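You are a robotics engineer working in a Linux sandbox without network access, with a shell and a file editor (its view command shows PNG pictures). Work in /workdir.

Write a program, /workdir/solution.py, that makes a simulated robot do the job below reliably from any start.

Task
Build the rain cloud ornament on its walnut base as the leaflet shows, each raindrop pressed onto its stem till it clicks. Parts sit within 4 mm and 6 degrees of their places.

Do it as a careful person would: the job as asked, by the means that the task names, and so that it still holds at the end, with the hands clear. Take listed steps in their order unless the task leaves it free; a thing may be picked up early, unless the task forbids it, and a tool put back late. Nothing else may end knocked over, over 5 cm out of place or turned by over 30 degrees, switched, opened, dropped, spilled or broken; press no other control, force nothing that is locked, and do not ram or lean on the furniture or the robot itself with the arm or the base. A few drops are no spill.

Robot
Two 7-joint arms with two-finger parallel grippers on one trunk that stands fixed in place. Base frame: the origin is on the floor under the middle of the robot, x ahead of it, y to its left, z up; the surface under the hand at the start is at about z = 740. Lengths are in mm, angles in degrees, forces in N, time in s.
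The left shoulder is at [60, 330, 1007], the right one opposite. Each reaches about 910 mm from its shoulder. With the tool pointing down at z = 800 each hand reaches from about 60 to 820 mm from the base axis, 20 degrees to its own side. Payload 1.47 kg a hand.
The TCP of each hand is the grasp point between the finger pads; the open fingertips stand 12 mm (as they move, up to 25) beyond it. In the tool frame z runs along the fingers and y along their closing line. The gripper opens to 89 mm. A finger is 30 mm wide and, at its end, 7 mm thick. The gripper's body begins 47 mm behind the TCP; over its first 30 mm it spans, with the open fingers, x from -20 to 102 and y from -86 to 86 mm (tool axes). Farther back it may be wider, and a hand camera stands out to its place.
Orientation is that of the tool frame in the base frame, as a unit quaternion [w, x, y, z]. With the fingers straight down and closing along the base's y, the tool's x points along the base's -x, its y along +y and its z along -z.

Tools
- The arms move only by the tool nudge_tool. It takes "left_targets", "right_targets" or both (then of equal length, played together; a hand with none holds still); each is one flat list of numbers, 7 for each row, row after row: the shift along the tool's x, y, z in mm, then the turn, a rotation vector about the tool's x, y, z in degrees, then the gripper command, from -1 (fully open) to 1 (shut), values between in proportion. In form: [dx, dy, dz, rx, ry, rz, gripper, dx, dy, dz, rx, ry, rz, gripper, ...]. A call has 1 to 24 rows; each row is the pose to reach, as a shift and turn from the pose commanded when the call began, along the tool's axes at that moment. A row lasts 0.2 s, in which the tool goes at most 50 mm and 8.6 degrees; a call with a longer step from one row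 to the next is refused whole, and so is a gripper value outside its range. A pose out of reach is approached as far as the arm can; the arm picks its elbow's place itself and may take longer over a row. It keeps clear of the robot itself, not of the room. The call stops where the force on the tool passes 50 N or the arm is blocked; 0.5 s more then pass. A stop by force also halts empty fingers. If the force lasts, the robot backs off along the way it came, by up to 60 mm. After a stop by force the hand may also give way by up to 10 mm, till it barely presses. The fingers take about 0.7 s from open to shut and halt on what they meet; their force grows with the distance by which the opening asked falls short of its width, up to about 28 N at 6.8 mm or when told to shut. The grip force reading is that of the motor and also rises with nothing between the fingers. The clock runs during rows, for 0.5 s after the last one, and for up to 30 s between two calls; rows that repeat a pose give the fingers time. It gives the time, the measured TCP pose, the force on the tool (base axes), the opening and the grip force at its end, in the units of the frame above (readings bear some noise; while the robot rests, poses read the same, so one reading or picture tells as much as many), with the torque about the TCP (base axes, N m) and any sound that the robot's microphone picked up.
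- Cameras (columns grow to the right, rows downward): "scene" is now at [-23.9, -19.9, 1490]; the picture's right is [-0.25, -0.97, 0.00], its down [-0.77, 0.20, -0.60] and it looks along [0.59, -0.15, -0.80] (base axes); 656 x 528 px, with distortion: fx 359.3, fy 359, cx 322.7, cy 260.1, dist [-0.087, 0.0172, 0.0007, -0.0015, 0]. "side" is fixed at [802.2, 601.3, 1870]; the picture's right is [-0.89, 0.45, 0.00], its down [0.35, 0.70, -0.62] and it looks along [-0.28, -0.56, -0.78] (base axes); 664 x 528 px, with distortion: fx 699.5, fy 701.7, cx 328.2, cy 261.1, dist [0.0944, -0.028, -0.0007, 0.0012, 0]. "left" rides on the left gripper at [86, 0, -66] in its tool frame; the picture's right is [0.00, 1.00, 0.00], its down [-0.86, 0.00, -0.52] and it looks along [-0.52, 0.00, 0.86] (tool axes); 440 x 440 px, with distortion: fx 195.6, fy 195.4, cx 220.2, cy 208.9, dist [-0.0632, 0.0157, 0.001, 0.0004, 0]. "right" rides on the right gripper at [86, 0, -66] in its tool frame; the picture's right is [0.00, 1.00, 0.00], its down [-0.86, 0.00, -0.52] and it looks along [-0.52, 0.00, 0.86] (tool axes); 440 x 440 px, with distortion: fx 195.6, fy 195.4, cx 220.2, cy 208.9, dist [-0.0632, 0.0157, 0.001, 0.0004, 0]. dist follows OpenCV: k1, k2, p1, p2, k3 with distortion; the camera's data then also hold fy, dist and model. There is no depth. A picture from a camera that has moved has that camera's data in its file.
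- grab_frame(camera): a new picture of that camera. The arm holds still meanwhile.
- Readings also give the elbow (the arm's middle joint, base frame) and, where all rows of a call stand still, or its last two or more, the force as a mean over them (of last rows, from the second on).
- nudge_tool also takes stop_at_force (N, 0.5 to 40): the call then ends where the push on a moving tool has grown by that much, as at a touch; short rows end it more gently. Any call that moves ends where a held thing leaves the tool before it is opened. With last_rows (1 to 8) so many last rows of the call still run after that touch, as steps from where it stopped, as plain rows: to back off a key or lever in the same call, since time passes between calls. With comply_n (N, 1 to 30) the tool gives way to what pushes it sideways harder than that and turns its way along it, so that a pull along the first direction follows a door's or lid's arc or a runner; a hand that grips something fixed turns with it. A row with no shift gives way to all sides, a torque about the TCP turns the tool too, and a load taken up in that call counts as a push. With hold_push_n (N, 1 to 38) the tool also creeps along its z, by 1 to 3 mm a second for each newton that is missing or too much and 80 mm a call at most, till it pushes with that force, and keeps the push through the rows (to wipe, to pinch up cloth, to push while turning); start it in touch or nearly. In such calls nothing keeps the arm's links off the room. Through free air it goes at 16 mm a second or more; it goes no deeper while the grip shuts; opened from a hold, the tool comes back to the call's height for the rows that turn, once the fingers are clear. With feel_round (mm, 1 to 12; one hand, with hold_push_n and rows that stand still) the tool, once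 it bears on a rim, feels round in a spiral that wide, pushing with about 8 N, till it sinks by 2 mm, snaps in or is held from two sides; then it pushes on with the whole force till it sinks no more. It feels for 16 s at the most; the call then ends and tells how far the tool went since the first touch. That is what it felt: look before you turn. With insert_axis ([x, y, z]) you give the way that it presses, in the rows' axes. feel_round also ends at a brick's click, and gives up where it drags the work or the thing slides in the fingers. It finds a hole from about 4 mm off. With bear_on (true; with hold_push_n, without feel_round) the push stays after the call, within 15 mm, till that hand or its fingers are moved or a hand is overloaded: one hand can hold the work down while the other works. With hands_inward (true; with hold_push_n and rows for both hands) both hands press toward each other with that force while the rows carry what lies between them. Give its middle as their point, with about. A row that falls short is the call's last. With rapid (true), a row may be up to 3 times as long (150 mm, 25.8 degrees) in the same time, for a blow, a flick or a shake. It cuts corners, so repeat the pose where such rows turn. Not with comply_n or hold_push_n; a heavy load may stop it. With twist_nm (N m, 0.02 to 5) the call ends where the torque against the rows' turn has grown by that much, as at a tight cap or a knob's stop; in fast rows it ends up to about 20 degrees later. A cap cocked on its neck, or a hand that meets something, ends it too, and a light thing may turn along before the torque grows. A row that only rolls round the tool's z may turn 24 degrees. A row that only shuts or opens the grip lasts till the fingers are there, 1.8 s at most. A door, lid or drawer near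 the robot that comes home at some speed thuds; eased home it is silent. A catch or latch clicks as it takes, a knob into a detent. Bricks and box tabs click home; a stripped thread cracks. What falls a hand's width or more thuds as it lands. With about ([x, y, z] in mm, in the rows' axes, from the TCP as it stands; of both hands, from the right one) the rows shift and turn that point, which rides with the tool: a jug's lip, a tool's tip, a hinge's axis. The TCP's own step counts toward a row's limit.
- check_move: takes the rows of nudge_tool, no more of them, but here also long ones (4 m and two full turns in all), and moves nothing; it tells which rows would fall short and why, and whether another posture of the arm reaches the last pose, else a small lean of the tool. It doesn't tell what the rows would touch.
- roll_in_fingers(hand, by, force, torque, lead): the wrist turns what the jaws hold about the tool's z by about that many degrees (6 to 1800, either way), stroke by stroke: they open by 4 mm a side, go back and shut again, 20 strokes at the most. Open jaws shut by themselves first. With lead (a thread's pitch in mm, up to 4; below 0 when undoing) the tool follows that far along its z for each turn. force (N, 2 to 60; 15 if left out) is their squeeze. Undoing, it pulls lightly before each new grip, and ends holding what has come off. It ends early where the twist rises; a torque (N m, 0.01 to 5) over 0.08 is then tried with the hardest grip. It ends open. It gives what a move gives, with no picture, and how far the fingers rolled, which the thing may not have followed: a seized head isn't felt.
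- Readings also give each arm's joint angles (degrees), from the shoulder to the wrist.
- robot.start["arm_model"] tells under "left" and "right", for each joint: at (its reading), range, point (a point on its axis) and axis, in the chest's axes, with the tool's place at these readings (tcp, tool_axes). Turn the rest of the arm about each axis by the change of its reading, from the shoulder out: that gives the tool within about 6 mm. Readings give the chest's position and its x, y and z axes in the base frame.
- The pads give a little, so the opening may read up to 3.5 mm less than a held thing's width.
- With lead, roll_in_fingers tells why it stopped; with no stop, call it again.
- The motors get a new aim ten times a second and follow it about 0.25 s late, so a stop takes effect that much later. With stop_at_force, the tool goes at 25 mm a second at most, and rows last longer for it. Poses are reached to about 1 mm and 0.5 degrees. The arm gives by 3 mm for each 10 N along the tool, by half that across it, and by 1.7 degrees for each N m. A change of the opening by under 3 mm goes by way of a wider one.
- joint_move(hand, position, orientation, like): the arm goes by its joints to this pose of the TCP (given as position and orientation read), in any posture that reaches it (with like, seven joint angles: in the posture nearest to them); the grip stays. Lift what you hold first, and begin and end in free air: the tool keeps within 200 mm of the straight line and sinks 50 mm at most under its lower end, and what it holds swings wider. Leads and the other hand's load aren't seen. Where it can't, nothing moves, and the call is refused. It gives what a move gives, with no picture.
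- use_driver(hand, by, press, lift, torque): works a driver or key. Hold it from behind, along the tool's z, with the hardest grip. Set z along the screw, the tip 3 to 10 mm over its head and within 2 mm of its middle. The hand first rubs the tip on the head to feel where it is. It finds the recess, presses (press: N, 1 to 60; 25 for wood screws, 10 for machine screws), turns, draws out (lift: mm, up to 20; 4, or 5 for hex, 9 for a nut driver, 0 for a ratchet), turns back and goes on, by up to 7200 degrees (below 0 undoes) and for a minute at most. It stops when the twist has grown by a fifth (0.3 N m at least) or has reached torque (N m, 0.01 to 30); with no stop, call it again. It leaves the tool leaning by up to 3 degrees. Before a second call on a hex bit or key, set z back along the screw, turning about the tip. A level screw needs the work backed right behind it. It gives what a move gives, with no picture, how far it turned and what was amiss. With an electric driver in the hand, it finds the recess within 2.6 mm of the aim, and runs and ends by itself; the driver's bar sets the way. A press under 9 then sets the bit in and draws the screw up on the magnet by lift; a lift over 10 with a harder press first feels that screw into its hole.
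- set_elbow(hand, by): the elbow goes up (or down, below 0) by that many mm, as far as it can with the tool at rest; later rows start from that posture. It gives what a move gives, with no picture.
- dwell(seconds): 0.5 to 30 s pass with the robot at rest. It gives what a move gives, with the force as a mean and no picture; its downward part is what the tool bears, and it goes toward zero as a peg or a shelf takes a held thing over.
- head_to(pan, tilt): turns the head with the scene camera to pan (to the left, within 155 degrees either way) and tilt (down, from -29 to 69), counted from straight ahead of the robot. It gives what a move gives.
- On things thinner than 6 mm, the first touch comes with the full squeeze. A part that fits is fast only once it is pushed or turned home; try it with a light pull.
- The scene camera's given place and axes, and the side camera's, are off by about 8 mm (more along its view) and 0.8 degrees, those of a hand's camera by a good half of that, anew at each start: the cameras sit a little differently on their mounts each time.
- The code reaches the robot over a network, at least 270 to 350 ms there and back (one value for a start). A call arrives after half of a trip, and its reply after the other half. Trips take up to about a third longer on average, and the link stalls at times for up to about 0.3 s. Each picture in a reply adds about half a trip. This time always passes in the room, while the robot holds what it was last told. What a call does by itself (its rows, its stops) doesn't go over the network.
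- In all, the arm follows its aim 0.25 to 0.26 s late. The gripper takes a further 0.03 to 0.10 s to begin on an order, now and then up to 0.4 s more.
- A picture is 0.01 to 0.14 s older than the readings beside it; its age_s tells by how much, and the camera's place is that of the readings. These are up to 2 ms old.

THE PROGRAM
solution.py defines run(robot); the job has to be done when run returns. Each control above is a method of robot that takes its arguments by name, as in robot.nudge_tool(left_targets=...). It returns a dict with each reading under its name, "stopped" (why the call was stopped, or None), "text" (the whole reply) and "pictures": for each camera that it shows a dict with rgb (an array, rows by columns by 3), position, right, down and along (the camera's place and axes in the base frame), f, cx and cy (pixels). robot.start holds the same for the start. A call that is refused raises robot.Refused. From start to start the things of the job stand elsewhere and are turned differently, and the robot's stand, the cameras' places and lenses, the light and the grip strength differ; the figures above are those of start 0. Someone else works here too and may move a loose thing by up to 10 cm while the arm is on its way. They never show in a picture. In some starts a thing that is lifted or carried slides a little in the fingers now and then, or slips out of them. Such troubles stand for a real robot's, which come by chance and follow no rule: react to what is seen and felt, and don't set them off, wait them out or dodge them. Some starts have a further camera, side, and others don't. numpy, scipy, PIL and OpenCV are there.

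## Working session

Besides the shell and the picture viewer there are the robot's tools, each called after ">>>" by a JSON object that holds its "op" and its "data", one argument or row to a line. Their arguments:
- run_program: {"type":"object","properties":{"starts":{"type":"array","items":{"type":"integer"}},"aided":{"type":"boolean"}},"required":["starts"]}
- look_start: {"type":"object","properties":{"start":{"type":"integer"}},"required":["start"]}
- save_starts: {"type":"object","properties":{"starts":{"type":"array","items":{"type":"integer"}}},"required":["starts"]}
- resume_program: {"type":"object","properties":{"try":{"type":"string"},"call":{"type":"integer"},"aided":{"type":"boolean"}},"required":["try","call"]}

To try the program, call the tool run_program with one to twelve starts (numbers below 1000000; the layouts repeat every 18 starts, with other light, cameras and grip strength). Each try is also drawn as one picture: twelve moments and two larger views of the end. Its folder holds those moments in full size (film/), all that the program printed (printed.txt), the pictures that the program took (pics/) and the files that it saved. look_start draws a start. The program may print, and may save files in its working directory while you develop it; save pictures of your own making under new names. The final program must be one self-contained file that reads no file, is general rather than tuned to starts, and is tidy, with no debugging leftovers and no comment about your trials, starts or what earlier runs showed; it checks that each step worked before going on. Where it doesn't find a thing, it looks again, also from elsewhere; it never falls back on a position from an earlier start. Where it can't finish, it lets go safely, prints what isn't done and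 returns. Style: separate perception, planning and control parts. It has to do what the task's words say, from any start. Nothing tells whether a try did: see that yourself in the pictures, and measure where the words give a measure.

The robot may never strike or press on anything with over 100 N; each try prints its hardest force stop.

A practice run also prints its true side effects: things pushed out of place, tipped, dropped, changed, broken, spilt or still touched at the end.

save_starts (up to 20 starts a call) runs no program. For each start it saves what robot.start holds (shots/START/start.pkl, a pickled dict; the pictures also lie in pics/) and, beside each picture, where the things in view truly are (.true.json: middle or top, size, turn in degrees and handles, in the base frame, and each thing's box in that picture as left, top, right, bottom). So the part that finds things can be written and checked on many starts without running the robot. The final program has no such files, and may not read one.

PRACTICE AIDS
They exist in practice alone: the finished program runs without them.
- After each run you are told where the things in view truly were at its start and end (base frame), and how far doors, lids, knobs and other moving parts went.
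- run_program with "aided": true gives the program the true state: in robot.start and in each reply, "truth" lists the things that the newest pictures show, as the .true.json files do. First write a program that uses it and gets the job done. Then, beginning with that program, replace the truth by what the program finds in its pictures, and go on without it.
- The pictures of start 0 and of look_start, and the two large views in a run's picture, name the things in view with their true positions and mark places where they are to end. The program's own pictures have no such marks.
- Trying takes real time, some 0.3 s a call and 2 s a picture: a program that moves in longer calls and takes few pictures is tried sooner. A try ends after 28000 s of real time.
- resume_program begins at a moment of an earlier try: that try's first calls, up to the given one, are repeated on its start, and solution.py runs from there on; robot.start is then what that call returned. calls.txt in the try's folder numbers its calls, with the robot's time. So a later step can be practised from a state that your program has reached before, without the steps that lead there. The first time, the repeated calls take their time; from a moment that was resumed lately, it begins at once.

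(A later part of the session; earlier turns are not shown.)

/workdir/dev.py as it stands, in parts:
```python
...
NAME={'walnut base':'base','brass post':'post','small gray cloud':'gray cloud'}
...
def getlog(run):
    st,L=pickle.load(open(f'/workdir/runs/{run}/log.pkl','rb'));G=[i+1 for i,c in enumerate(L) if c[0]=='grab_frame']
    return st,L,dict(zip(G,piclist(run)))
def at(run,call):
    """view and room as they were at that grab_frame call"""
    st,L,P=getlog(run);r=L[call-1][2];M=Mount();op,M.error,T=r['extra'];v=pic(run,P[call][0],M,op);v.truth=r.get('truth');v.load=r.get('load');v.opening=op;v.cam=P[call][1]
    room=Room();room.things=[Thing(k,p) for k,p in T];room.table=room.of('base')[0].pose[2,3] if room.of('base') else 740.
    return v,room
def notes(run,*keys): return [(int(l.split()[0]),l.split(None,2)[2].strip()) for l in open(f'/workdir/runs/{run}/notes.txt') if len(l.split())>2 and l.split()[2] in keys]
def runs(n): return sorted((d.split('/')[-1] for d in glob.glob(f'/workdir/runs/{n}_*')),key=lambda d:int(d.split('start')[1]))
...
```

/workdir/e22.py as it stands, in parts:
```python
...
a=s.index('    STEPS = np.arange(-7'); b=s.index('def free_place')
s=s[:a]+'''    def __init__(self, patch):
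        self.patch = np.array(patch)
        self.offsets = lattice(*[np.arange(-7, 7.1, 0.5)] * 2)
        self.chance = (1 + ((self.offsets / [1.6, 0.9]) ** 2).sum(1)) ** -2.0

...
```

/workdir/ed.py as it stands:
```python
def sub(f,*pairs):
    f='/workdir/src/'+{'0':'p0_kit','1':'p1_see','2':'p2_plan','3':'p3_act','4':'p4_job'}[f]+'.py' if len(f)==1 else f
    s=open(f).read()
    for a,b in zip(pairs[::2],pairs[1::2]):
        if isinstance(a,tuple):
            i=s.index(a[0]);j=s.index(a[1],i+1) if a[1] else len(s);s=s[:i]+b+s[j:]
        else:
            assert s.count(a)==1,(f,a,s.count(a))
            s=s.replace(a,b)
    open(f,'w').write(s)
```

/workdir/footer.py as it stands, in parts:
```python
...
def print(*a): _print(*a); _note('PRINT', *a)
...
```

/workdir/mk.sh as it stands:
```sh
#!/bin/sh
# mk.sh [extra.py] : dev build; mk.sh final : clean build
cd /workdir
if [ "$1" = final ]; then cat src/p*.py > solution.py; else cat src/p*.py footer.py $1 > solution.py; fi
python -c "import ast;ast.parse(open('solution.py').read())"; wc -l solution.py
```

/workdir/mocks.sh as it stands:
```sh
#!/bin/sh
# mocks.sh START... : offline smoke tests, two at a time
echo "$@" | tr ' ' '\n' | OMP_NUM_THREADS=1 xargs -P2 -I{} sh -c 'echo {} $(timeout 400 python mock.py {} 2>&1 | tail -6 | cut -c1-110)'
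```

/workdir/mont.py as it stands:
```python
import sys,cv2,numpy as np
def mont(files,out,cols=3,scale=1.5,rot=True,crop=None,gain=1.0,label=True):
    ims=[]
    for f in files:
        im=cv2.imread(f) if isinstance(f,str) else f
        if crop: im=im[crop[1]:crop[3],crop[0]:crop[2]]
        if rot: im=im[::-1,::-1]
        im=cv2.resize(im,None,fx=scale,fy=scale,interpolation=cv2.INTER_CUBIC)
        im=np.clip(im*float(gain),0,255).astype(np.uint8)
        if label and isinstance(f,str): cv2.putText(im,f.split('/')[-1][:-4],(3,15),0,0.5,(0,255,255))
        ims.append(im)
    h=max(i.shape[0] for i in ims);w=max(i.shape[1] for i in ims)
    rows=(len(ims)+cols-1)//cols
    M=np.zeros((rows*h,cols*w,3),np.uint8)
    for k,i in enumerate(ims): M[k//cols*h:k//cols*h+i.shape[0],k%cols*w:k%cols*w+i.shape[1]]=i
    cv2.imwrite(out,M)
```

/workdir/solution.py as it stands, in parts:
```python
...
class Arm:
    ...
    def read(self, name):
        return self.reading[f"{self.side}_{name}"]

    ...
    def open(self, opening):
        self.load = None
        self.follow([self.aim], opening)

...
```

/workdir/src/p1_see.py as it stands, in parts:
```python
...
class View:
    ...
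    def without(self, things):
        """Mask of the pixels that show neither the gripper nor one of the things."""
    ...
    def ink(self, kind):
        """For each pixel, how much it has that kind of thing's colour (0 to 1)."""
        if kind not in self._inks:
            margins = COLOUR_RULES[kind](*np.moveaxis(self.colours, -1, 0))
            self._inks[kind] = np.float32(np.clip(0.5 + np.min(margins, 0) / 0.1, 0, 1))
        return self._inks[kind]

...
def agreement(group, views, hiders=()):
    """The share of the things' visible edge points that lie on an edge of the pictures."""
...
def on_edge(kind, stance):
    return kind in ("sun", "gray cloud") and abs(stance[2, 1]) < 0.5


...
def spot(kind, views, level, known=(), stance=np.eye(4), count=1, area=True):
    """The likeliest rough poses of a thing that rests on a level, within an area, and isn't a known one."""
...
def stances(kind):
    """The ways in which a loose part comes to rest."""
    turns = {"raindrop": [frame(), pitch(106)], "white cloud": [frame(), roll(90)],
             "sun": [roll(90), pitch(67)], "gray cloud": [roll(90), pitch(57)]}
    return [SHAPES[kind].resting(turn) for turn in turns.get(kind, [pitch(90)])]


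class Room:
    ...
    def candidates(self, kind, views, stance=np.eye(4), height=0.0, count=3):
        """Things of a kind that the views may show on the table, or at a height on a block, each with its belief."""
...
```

View /tmp/m.png

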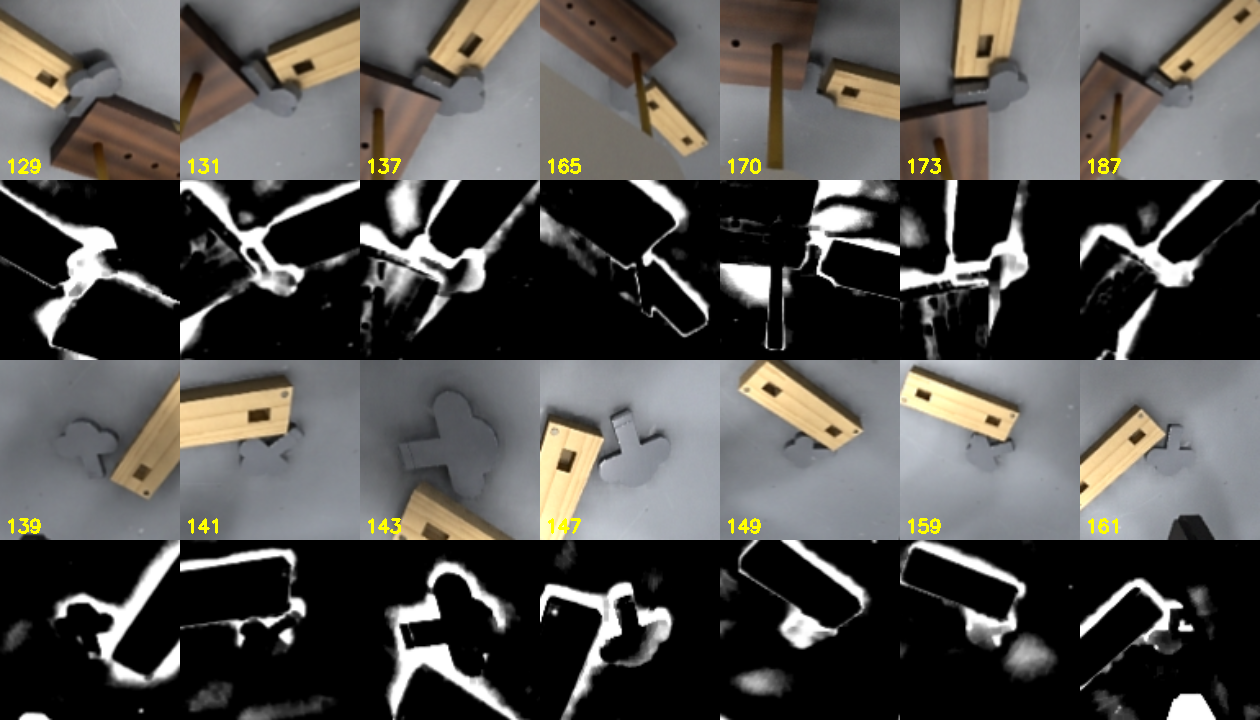

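```bash
cd /workdir && cat > e33.py <<'EOF'
from ed import sub
sub('1',
'''def polished_steel(''','''def outlined(light, red, blue):
    """At a step in brightness between things without colour."""
    step = cv2.morphologyEx(np.float32(light), cv2.MORPH_GRADIENT, np.ones((3, 3)))
    return step - 0.11, 0.17 - abs(red), 0.22 - abs(blue)


def polished_steel(''',
'''    "gray cloud": dull_gray,
''','''    "gray cloud": dull_gray,
    "outline": outlined,
''',
'''def sections(kind, stance):
    """Level cuts through a thing's top: the height, the places on it, and those just beside it."""''',
'''def sections(kind, stance, outline):
    """Level cuts through a thing's top: the height, the places on it (or on its outline), and those just beside."""''',
'''    if on_edge(kind, stance):
        return [(28,''','''    if outline:
        depth = ndimage.distance_transform_edt(solid.any(2), 2.0).ravel()
        return [(6, places[gap + depth < 2.5], places[(gap + depth > 7) & (gap < 13)])]
    if on_edge(kind, stance):
        return [(28,''',
'count=1, area=True):','count=1, area=True, outline=False):',
'cuts = sections(kind, stance)','cuts = sections(kind, stance, outline)',
'(view, view.ink(kind), view.without(known))','(view, view.ink("outline" if outline else kind), view.without(known))',
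'''        found = spot(kind, views, self.table + height, known, stance, count, floors > 0 if height else floors == 0)
''','''        search = (kind, views, self.table + height, known, stance, count, floors > 0 if height else floors == 0)
        found = spot(*search)
        if kind == "gray cloud" and not on_edge(kind, stance):
            found += spot(*search, outline=True)  # its face may have the very shade of the table
''')
EOF
python e33.py; cat > t7.py <<'EOF'
from dev import *
kind='gray cloud'
for run in (runs('037')+runs('035'))[int(sys.argv[1])::2]:
    st,L,P=getlog(run)
    for c0 in [c for c,t in notes(run,'SEARCH') if 'gray' in t][:1]:
      C=[k for k in sorted(P) if c0<k]
      for g in [C[:2]]+([C[2:4],C[7:9]] if run=='037_start9' else []):
        V=[at(run,c) for c in g];room=V[0][1];V=[v for v,_ in V];t0=time.time()
        tr=[t for v in V for t in v.truth if NAME.get(t['name'],t['name'])==kind][0]
        F=room.candidates(kind,V,stances(kind)[0],0,4)
        print(run,g,tr['centre'],tr['tilt'],[(int(np.linalg.norm(t.middle-tr['centre'])),float(round(b,2)),float(round(agreement([t],V,room.things),2))) if np.linalg.norm(t.middle-tr['centre'])<25 else float(round(b,2)) for b,t in F])
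EOF
export OMP_NUM_THREADS=1; python t7.py 0 > /tmp/a0 & python t7.py 1; wait; cat /tmp/a0
```

```text
037_start2 [207, 209] [431.0, -401.0, 745.0] 90 [0.54, 0.59, 0.21, 0.45, (0, 0.73, 0.73), 0.34, 0.18, 0.4]
037_start9 [139, 141] [488.0, -517.0, 745.0] 90 [0.16, 0.2, 0.24, 0.25, (0, 0.6, 0.6), 0.25, (15, 0.28, 0.28), 0.3]
037_start9 [143, 147] [488.0, -517.0, 745.0] 90 [0.15, 0.3, 0.51, 0.07, (0, 0.64, 0.64), 0.36, 0.51, 0.47]
037_start9 [159, 161] [488.0, -517.0, 745.0] 90 [0.32, 0.23, 0.28, 0.11, (1, 0.79, 0.79), 0.19, 0.13, 0.0]
037_start14 [139, 141] [288.0, -197.0, 745.0] 90 [0.15, 0.18, 0.16, (1, 0.74, 0.74), (1, 0.73, 0.73), 0.39, 0.43, 0.57]
035_start1 [343, 347] [321.0, 59.0, 745.0] 90 [(1, 0.66, 0.66), 0.29, 0.17, 0.36, (1, 0.66, 0.66), 0.35, 0.37, 0.34]
035_start16 [312, 314] [319.0, 44.0, 745.0] 90 [(1, 0.62, 0.62), (19, 0.34, 0.34), 0.23, 0.22, (1, 0.63, 0.63), (19, 0.3, 0.3), 0.17, 0.14]
037_start0 [146, 148] [690.0, -506.0, 745.0] 90 [0.12, 0.06, 0.25, 0.13, (0, 0.61, 0.61), 0.14, 0.22, 0.0]
037_start4 [129, 131] [529.0, -370.0, 759.0] 86 [0.4, 0.09, 0.52, 0.21, 0.0, 0.26, 0.15, (17, 0.39, 0.39)]
037_start12 [141, 143] [792.0, -430.0, 745.0] 90 [0.16, 0.22, 0.25, 0.13, (1, 0.59, 0.59), 0.27, (17, 0.39, 0.39), 0.21]
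035_start0 [310, 312] [396.0, -41.0, 745.0] 90 [(0, 0.7, 0.7), 0.27, 0.17, (6, 0.35, 0.35), (0, 0.71, 0.71), 0.27, 0.16, 0.0]
035_start12 [306, 308] [356.0, -1.0, 745.0] 90 [(0, 0.81, 0.81), (24, 0.32, 0.32), (11, 0.39, 0.39), (15, 0.37, 0.37), (0, 0.81, 0.81), 0.22, 0.09, 0.17]
```

```bash
cd /workdir && python - <<'EOF'
from ed import sub
sub('2','"white cloud": [(24, 1, (84,))]','"white cloud": [(24, 1, (70, 84))]')
EOF
sed -n '1,/^def sections/p' src/p1_see.py | sed '/^class View/,/def project/d'; sed -n '/^def colouring/,/^class Room/p' src/p1_see.py
```

```text
# =============================================================================
# Perception
# =============================================================================

class Mount:
    """How a camera really sits, as a motion away from its stated pose."""

    def __init__(self):
        self.error = np.zeros(6)


        p = local(self.pose, points)
        depth = np.maximum(p[..., 2], 0.3 * np.hypot(p[..., 0], p[..., 1]) + 1e-6)
        x, y = p[..., 0] / depth, p[..., 1] / depth
        k1, k2, p1, p2, k3 = self.dist
        r = x * x + y * y
        gain = 1 + r * (k1 + r * (k2 + r * k3))
        bent = [x * gain + 2 * p1 * x * y + p2 * (r + 2 * x * x), y * gain + p1 * (r + 2 * y * y) + 2 * p2 * x * y]
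        return np.stack(bent, -1) * self.focal + self.centre

    def shows(self, points, hiders=()):
        """Which points are in the picture, and not behind the gripper or a hider."""
        shown = sample(self.clear, self.project(points), cv2.INTER_NEAREST) > 0
        eye = self.eye
        for thing in hiders:
            start = local(thing.pose, points)
            ray = local(thing.pose, eye) - start + 1e-9
            for centre, half, radius in thing.shape.boxes:
                a = (centre - half - radius - start) / ray
                b = (centre + half + radius - start) / ray
                enter, leave = np.minimum(a, b).max(-1), np.maximum(a, b).min(-1)
                shown &= ~((enter < leave) & (leave > 0.002) & (enter < 1))
        return shown

    def _mask_gripper(self, opening):
        tip, gap = finger_tip(opening), opening / 2
        solids = [lattice([-28, 28], np.linspace(-55, 55, 9), [-45, -75])]
        for side in (-1, 1):
            solids.append(lattice([-17, 17], side * (gap + np.array([-0.8, 14])), [tip + 1, tip - 45]))
            solids.append(np.vstack([lattice([-17, 17], side * (gap + np.array([1, 22])), [tip - 36, -47]),
                                     lattice([-10, 10], [side * (gap + 58)], [tip - 62, -75])]))
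        for solid in solids:
            self._blank(self.clear, carry(self.tool, solid))

    def _blank(self, mask, points):
        pixels = np.clip(self.project(points), -2000, 2000)
        cv2.fillConvexPoly(mask, cv2.convexHull(np.int32(np.round(pixels))), 0)

    def without(self, things):
        """Mask of the pixels that show neither the gripper nor one of the things."""
        mask = np.ones_like(self.clear)
        for thing in things:
            points = carry(thing.pose, thing.shape.skin)
            ahead = unit(local(self.pose, points))[:, 2] > 0.35
            if ahead.sum() > 2:
                self._blank(mask, points[ahead])
        return cv2.erode(mask, np.ones((7, 7))) & self.clear

    def colours(self):
        """Log ratios to the table's own colour: brightness, red to green, blue to green."""
        logs = np.log(cv2.GaussianBlur(self.rgb, (0, 0), 0.7) + 4)
        channels = np.dstack([logs[..., 1], logs[..., 0] - logs[..., 1], logs[..., 2] - logs[..., 1]])
        table = lattice(np.arange(220, 900, 12), np.arange(-800, 400, 12), [TABLE_Z])
        table = table[self.shows(table)]
        seen = sample(channels, self.project(table)) if len(table) > 50 else channels[self.clear > 0]
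        plain = seen[np.hypot(seen[:, 1], seen[:, 2] - 0.05) < 0.25]
        return channels - np.median(plain if len(plain) > 20 else seen, 0)

    def ink(self, kind):
        """For each pixel, how much it has that kind of thing's colour (0 to 1)."""
        if kind not in self._inks:
            margins = COLOUR_RULES[kind](*np.moveaxis(self.colours, -1, 0))
            self._inks[kind] = np.float32(np.clip(0.5 + np.min(margins, 0) / 0.1, 0, 1))
        return self._inks[kind]

    def edge_field(self, blur):
        """Per pixel, the edge's doubled direction, as a vector that is longer for a clearer edge."""
        if blur not in self._fields:
            dy, dx = np.gradient(cv2.GaussianBlur(self.rgb, (0, 0), blur), axis=(0, 1))
            field = np.dstack([(dx * dx - dy * dy).sum(2), 2 * (dx * dy).sum(2)])
            size = np.sqrt(np.linalg.norm(field, axis=2, keepdims=True) + 1e-6)
            self._fields[blur] = np.float32(field / size / (size + 8 / blur) * self.clear[..., None])
        return self._fields[blur]


def pale_wood(light, red, blue):
    return light + 0.6, red - 0.08, -blue - 0.22, -blue - 1.35 * red, 0.6 + blue


def dull_gray(light, red, blue):
    """Without colour of its own, but brighter or darker than what lies around it."""
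    around = cv2.medianBlur(np.uint8(np.clip(128 + 80 * light, 0, 255)), 61) / 80 - 1.6
    contrast = cv2.morphologyEx(np.float32(abs(light - around)), cv2.MORPH_CLOSE, np.ones((3, 3)))
    return contrast - 0.13, 0.17 - abs(red), 0.22 - abs(blue)


def outlined(light, red, blue):
    """At a step in brightness between things without colour."""
    step = cv2.morphologyEx(np.float32(light), cv2.MORPH_GRADIENT, np.ones((3, 3)))
    return step - 0.11, 0.17 - abs(red), 0.22 - abs(blue)


def polished_steel(light, red, blue):
    """A narrow gleam without colour of its own."""
    gleam = cv2.morphologyEx(np.float32(light), cv2.MORPH_TOPHAT, cv2.getStructuringElement(cv2.MORPH_ELLIPSE, (9, 9)))
    return cv2.dilate(gleam, np.ones((3, 3))) - 0.15, 0.2 - abs(red), 0.25 - abs(blue)


COLOUR_RULES = {
    "base": lambda light, red, blue: (0.25 - light, red - 0.12, -blue - 0.02, blue + 1.3 * red),
    "rack": pale_wood,
    "holder": pale_wood,
    "leaflet": lambda light, red, blue: (light - 0.2, 0.22 - abs(red), 0.28 - abs(blue)),
    "white cloud": lambda light, red, blue: (0.5 * (light - 0.33), 0.13 - abs(red), 0.16 - abs(blue)),
    "gray cloud": dull_gray,
    "outline": outlined,
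    "short stem": polished_steel,
    "long stem": polished_steel,
    "raindrop": lambda light, red, blue: (blue - 0.25, -red - 0.15),
    "post": lambda light, red, blue: (red - 0.05, -blue - 0.45),
    "sun": lambda light, red, blue: (red - 0.05, -blue - 0.6, -blue - 3.3 * red),
    "plate": lambda light, red, blue: (-blue - 0.35, -blue - 1.5 * red),
    "coloured": lambda light, red, blue: (np.hypot(red, blue) - 0.17, light + 2),
}


def sample(image, pixels, method=cv2.INTER_LINEAR):
    """The image's values at any array of (column, row) places; zero outside."""
    flat = np.float32(np.clip(pixels, -9, 9999)).reshape(-1, 2)
    padded = np.zeros((-(-max(len(flat), 1) // 1024), 1024, 2), np.float32)
    padded.reshape(-1, 2)[:len(flat)] = flat
    values = cv2.remap(image, padded, None, method).reshape((-1,) + image.shape[2:])
    return values[:len(flat)].reshape(pixels.shape[:-1] + image.shape[2:])


# ---- Fitting a shape's edges to pictures ------------------------------------

ON_TABLE = (30, 30, 0, 0, 0, 10)
FIXED = (0, 0, 0, 0, 0, 0)
WIDE_SEARCH = (14, 10, 6, 3, 2, 1.3, 1.3)
SEARCHES = ((1.5, 1.3), (3, 2, 1.3), (10, 6, 3, 2, 1.3), (20,) + WIDE_SEARCH)
EDGE_CONTRAST = 7.0


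def visible_edges(thing, pose, view, hiders=()):
    """The edge points that the view shows of a thing at a pose, with their pixels and normals."""
    points, tangents = thing.shape.contour(local(pose, view.eye))
    shown = view.shows(carry(pose, points), [t for t in hiders if t is not thing])
    points, tangents = points[shown], tangents[shown]
    pixels = view.project(carry(pose, points))
    ahead = unit(view.project(carry(pose, points + 0.1 * tangents)) - pixels)
    return points, pixels, np.c_[ahead[:, 1], -ahead[:, 0]]


def find_edges(view, pixels, normals, reach):
    """Offset along each normal to the picture's edge there, and whether there is one."""
    steps = np.arange(-reach - 1.5, reach + 1.51, 0.25)
    places = pixels[:, None] + normals[:, None] * steps[:, None]
    sideways = normals[:, None, ::-1] * [0.7, -0.7]
    profile = sum(sample(view.rgb, places + k * sideways, cv2.INTER_CUBIC) for k in (-1, 0, 1)) / 3
    contrast = np.linalg.norm(profile[:, 6:] - profile[:, :-6], axis=2)
    steps = steps[3:-3]
    peak = np.zeros_like(contrast, bool)
    peak[:, 1:-1] = (contrast[:, 1:-1] >= contrast[:, 2:]) & (contrast[:, 1:-1] > contrast[:, :-2])
    merit = peak * np.sqrt(contrast) * np.exp(-0.5 * (steps / reach) ** 2) * (abs(steps) <= reach)
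    best = merit.argmax(1)
    height = contrast[np.arange(len(best)), best]
    weight = np.clip(contrast - 0.6 * height[:, None], 0, None) * (abs(steps - steps[best][:, None]) < 1.1)
    offset = (weight * steps).sum(1) / (weight.sum(1) + 1e-9)
    return offset, (merit.max(1) > 0) & (height > EDGE_CONTRAST)


def common_shift(view, pixels, normals, reach):
    """The shift that lays a whole outline best on the picture's edges."""
    shifts = lattice(*[np.arange(-reach, reach + 1)] * 2)
    seen = sample(view.edge_field(1.2), pixels + shifts[:, None])
    score = np.einsum("spk,pk->s", seen, doubled(normals))
    return shifts[np.argmax((score + 1) * (1 - 0.15 * (shifts ** 2).sum(1) / reach ** 2))]


def doubled(normals):
    return np.float32(np.c_[normals[:, 0] ** 2 - normals[:, 1] ** 2, 2 * normals[:, 0] * normals[:, 1]])


def agreement(group, views, hiders=()):
    """The share of the things' visible edge points that lie on an edge of the pictures."""
    hits = count = 0
    for thing, view in itertools.product(group, views):
        _, pixels, normals = visible_edges(thing, thing.pose, view, hiders)
        offset, found = find_edges(view, pixels, normals, 2.5)
        hits += np.sum(found & (abs(offset) < 0.9))
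        count += len(found)
    return hits / max(count, 25)


def fit(group, views, freedom, hiders=(), reaches=(3, 2, 1.3), pivot=None, mount=None):
    """Moves a thing, and a camera's mount if given, till the edges match the views.

    The group is that thing, then others that go with it. freedom is how far it
    may plausibly be off, along and about the axes of the pivot.
    """
    pivot = frame(*group[0].middle) if pivot is None else pivot
    free = np.flatnonzero(freedom)
    spread = np.r_[np.array(freedom, float)[free], [4, 4, 6, 0.6, 0.6, 0.6] if mount else []]
    state = np.r_[np.zeros(len(free)), mount.error if mount else []]
    offsets = np.linalg.inv(pivot) @ np.array([thing.pose for thing in group])

    def poses(values):
        if mount:
            mount.error = values[-6:]
        six = np.zeros(6)
        six[free] = values[:len(free)]
        return pivot @ motion(six) @ offsets

    def misses(values, matches):
        now = poses(values)
        return np.concatenate([((view.project(carry(now[i], points)) - pixels) * normals).sum(1)
                               for i, view, points, pixels, normals in matches])

    for span in reaches:
        matches, reach = [], min(span, 3)
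        for (i, pose), view in itertools.product(enumerate(poses(state)), views):
            points, pixels, normals = visible_edges(group[i], pose, view, hiders)
            if span > reach:
                pixels = pixels + common_shift(view, pixels, normals, span)
            offset, found = find_edges(view, pixels, normals, reach)
            matches.append((i, view, points[found], (pixels + normals * offset[:, None])[found], normals[found]))
        miss = misses(state, matches)
        slope = np.array([(misses(state + 0.01 * e, matches) - miss) / 0.01 for e in np.eye(len(state))]).T
        step = np.zeros(len(state))
        for scale in np.geomspace(reach, 0.2 * reach, 8):
            weight = 1 / (1 + ((miss + slope @ step) / scale) ** 2)
            step = -np.linalg.solve((slope.T * weight) @ slope + np.diag(spread ** -2.0),
                                    (slope.T * weight) @ miss + state / spread ** 2)
        state = state + step
        group[0].pose = poses(state)[0]


def edge_scores(thing, candidates, views, hiders=(), blur=1.0):
    """How well the thing's edges would meet the pictures' at each of some poses near its own."""
    total, count = np.zeros(len(candidates)), 0
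    for view in views:
        points, _, normals = visible_edges(thing, thing.pose, view, hiders)
        thin = slice(None, None, len(points) // 100 + 1)
        points, normals = points[thin], normals[thin]
        seen = sample(view.edge_field(blur), view.project(carry(candidates, points)))
        total += np.einsum("cpk,pk->c", seen, doubled(normals))
        count += len(points)
    return total / max(count, 25)


def gleam_scores(part, candidates, views, hiders=(), blur=1.0):
    """Like edge_scores, for a lying rod: its edges are faint, but a gleam runs along it from end to end."""
    length = LENGTH[part.kind]
    aside = 10 * part.pose[:3, :3].T @ unit(np.cross(part.pose[:3, 2], UP))
    spans = [(2, length / 3), (length / 3, 2 * length / 3), (2 * length / 3, length - 2), (-10, -3),
             (length + 3, length + 10), (0, length), (0, length)]
    strips = np.array([np.outer(np.linspace(*span, 8), UP) for span in spans])
    strips[-2:] += np.array([[aside], [-aside]])
    points = strips.reshape(-1, 3)
    total, count = 0, 0.5
    for view in views:
        shown = view.shows(carry(part.pose, points), [t for t in hiders if t is not part])
        seen = sample(cv2.GaussianBlur(view.ink(part.kind), (0, 0), blur), view.project(carry(candidates, points)))
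        total = total + (shown * seen).reshape(len(candidates), len(spans), -1).sum(2)
        count = count + shown.reshape(len(spans), -1).sum(1)
    along, beyond, beside = np.split(total / count, [3, 5], axis=1)
    return (along.mean(1) + along.min(1)) / 2 - 0.7 * beyond.max(1) - 0.5 * beside.mean(1)


def snap(thing, views, freedom, hiders=()):
    """Moves a roughly placed thing, by up to its freedom, to where it fits the views best."""
    scores = gleam_scores if thing.lying_rod else edge_scores
    moves = np.vstack([np.zeros(6), np.random.default_rng(0).uniform(-1, 1, (800, 6)) * freedom])
    for blur, share in ((2.0, 1.0), (2.0, 0.4), (1.0, 0.2), (1.0, 0.1)):
        pivot = frame(*thing.middle)
        candidates = pivot @ motion(moves * share) @ np.linalg.inv(pivot) @ thing.pose
        thing.pose = candidates[scores(thing, candidates, views, hiders, blur).argmax()]
    if not thing.lying_rod:
        fit([thing], views, freedom, hiders)


# ---- Finding things by their colour -----------------------------------------

CELL = 4.0
AREA_X, AREA_Y = np.arange(150, 1080, CELL), np.arange(-1000, 900, CELL)


def on_edge(kind, stance):
    return kind in ("sun", "gray cloud") and abs(stance[2, 1]) < 0.5


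def sections(kind, stance, outline):
def colouring(thing, views, hiders=(), points=None, kind=None):
    """How much of the thing's own colour the views show where it should be (0 to 1)."""
    points = carry(thing.pose, thing.shape.core if points is None else points)
    others = [t for t in hiders if t is not thing]
    seen = [sample(view.ink(kind or thing.kind), view.project(points[view.shows(points, others)])) for view in views]
    return np.concatenate(seen).sum() / (sum(map(len, seen)) + 0.1 * len(points))


def plate_side(base, views, hiders=()):
    """On which long face the brass plate is: -1 or 1 along the base's y, or 0 if that doesn't show."""
    others = [t for t in hiders if t is not base]
    votes = []
    for side, view in itertools.product((-1, 1), views):
        plate = lattice(np.linspace(-32, 32, 17), [side * 48.0], [10, 13, 16])
        facing = side * unit(local(base.pose, view.eye) - plate.mean(0))[1]
        if facing > 0.33 and view.shows(carry(base.pose, plate), others).mean() > 0.7:
            brass, walnut = (colouring(base, [view], others, plate, kind) for kind in ("plate", "base"))
            votes.append(side * (int(brass > 0.5) - int(walnut > 0.6 and brass < 0.15)))
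    return np.sign(sum(votes)) if abs(sum(votes)) == np.abs(votes).sum() else 0


def hole_gapes(stem, view, hiders=()):
    """Whether the view shows a dark hole where a stem should stand and mirror the wood."""
    block = stem.support
    mouth = carry(block.pose, [*stem.offset[:2, 3], block.shape.corners[:, 2].max() + 0.5])
    ring = np.array([frame(yaw=yaw)[:3, 0] for yaw in range(0, 360, 30)])
    inside, around = (sample(view.colours[..., 0], view.project(mouth + radius * ring)) for radius in (1.2, 9))
    darker = np.median(around) - inside.min()
    return view.shows(mouth + 2 * ring, hiders).all() and darker > (0.7 if block.kind == "rack" else 1.3)


class Clutter:
    """Coloured things that are not of this kit: the ground they cover, and their bulk as carved out of many views."""

    CUBE, HEIGHT = 8.0, 210.0

    def __init__(self, views, things, table):
        xs, ys = np.arange(220, 960, self.CUBE), np.arange(-900, 800, self.CUBE)
        ground = lattice(xs, ys, [table + 5])
        looks = [(view, view.without(things), view.ink("coloured")) for view in views]
        seen = sum(sample(mask, view.project(ground), cv2.INTER_NEAREST) for view, mask, _ in looks)
        coloured = sum(sample(mask * ink, view.project(ground)) for view, mask, ink in looks)
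        covered = (seen >= 2) & (coloured > 0.78 * seen) & (np.min([t.distance(ground) for t in things], 0) > 15)
        ground = ground[ndimage.binary_opening(covered.reshape(len(xs), len(ys)), np.ones((2, 2))).ravel()]
        cubes = (ground[:, None] + np.outer(np.arange(0, self.HEIGHT, self.CUBE), UP)).reshape(-1, 3)
        for view, mask, ink in looks:
            empty = mask & (cv2.dilate(ink, np.ones((7, 7))) < 0.3)
            cubes = cubes[sample(empty, view.project(cubes), cv2.INTER_NEAREST) == 0]
        self.ground = cKDTree(np.vstack([ground[:, :2], [0, 0]]))
        self.bulk = cKDTree(np.vstack([ground, cubes, [0, 0, 0]]))
        self.top = table + self.HEIGHT

    def distance(self, points):
        return np.minimum(self.bulk.query(points, distance_upper_bound=120)[0], 120) - self.CUBE

    def headroom(self, points):
        """Like distance, but as if all were tall: thin tops hardly show."""
        beside = np.minimum(self.ground.query(points[..., :2], distance_upper_bound=120)[0], 120) - self.CUBE
        return np.maximum(beside, points[..., 2] - self.top)


# ---- The picture of the whole table -----------------------------------------

LEAST_COLOUR = {"white cloud": 0.15, "gray cloud": 0.15}
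LEAST_BELIEF = {"base": 0.65, "raindrop": 0.65}  # half the edges still fit a shifted base or a toppled raindrop
# Known things that need not be blanked out while looking for a kind, as it can't be taken for them.
UNLIKE = {"raindrop": ("base", "rack", "holder", "white cloud", "short stem", "long stem", "post"),
          "post": ("base",), "sun": ("base", "rack", "holder"), "white cloud": ("base", "rack", "holder"),
          "gray cloud": ("base",), "short stem": ("base",), "long stem": ("base",)}


def stances(kind):
    """The ways in which a loose part comes to rest."""
    turns = {"raindrop": [frame(), pitch(106)], "white cloud": [frame(), roll(90)],
             "sun": [roll(90), pitch(67)], "gray cloud": [roll(90), pitch(57)]}
    return [SHAPES[kind].resting(turn) for turn in turns.get(kind, [pitch(90)])]


class Room:
```

```bash
cd /workdir && ./mk.sh final && cat > lint.py <<'EOF'
import ast,re,collections
s=open('solution.py').read()
for i,l in enumerate(s.split('\n'),1):
    if len(l)>120 or l!=l.rstrip(): print('long',i,l[:80])
T=ast.parse(s);W=collections.Counter(re.findall(r'\w+',re.sub(r'""".*?"""|#.*?\n','',s,flags=re.S)))
for n in ast.walk(T):
    if isinstance(n,(ast.FunctionDef,ast.ClassDef)) and W[n.name]<2: print('unused',n.name)
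    if isinstance(n,ast.Name) and isinstance(n.ctx,ast.Store) and W[n.id]<2: print('unused',n.id)
    if isinstance(n,ast.Attribute) and isinstance(n.ctx,ast.Store) and W[n.attr]<2: print('unused',n.attr)
    if isinstance(n,ast.FunctionDef):
        L={m.id for m in ast.walk(n) if isinstance(m,ast.Name) and isinstance(m.ctx,ast.Load)}
        for v in {m.id for m in ast.walk(n) if isinstance(m,ast.Name) and isinstance(m.ctx,ast.Store)}|{a.arg for a in n.args.args}:
            if v not in L and v not in('_','self'): print('unused',n.name,v)
EOF
python lint.py; ./mk.sh; timeout 400 ./mocks.sh 9 16 | tail -5
```

```text
2227 solution.py
unused run
2311 solution.py
9 The ornament is built. t 525.7999999999912 cpu 45
16 The ornament is built. t 519.1999999999902 cpu 49
```

```bash
cd /workdir && ./mk.sh final && python lint.py; cp -r src src_038; cp solution.py final_038.py; wc -l solution.py; tail -40 solution.py
```

```text
2227 solution.py
unused run
2227 solution.py
            try:
                arm.wait(1.5)
            except Slipped:
                self.room.lose(Thing(arm.load.part.kind, arm.pose @ arm.load.grip))
                arm.load = None
            if not arm.load:
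                arm.open(max(arm.opening + 8, 20))
            arm.rise(35)

    def finish(self):
        """Lets go safely and takes both hands away."""
        for arm in self.arms * 3:
            try:
                if arm.load:
                    self.put_away(arm)
                arm.rest()
            except (Setback, self.robot.Refused) as setback:
                print(f"Clearing the {arm.side} hand: {setback}")
                self.recover()


def stem_step(step):
    """The step that sets up the stem for a raindrop's step."""
    return next((kind, step[1]) for kind, holes in BASE_HOLES.items() if step[1] in holes)


def describe(step):
    return f"{step[0]} at {step[1]:+.0f} mm"


def run(robot):
    job = Job(robot)
    try:
        job.survey()
        job.build()
        print("The ornament is built.")
    except (Setback, robot.Refused) as setback:
        print(f"Giving up, as {setback}. Not done: {'; '.join(map(describe, job.steps_left())) or 'the last check'}.")
    finally:
        job.finish()
```

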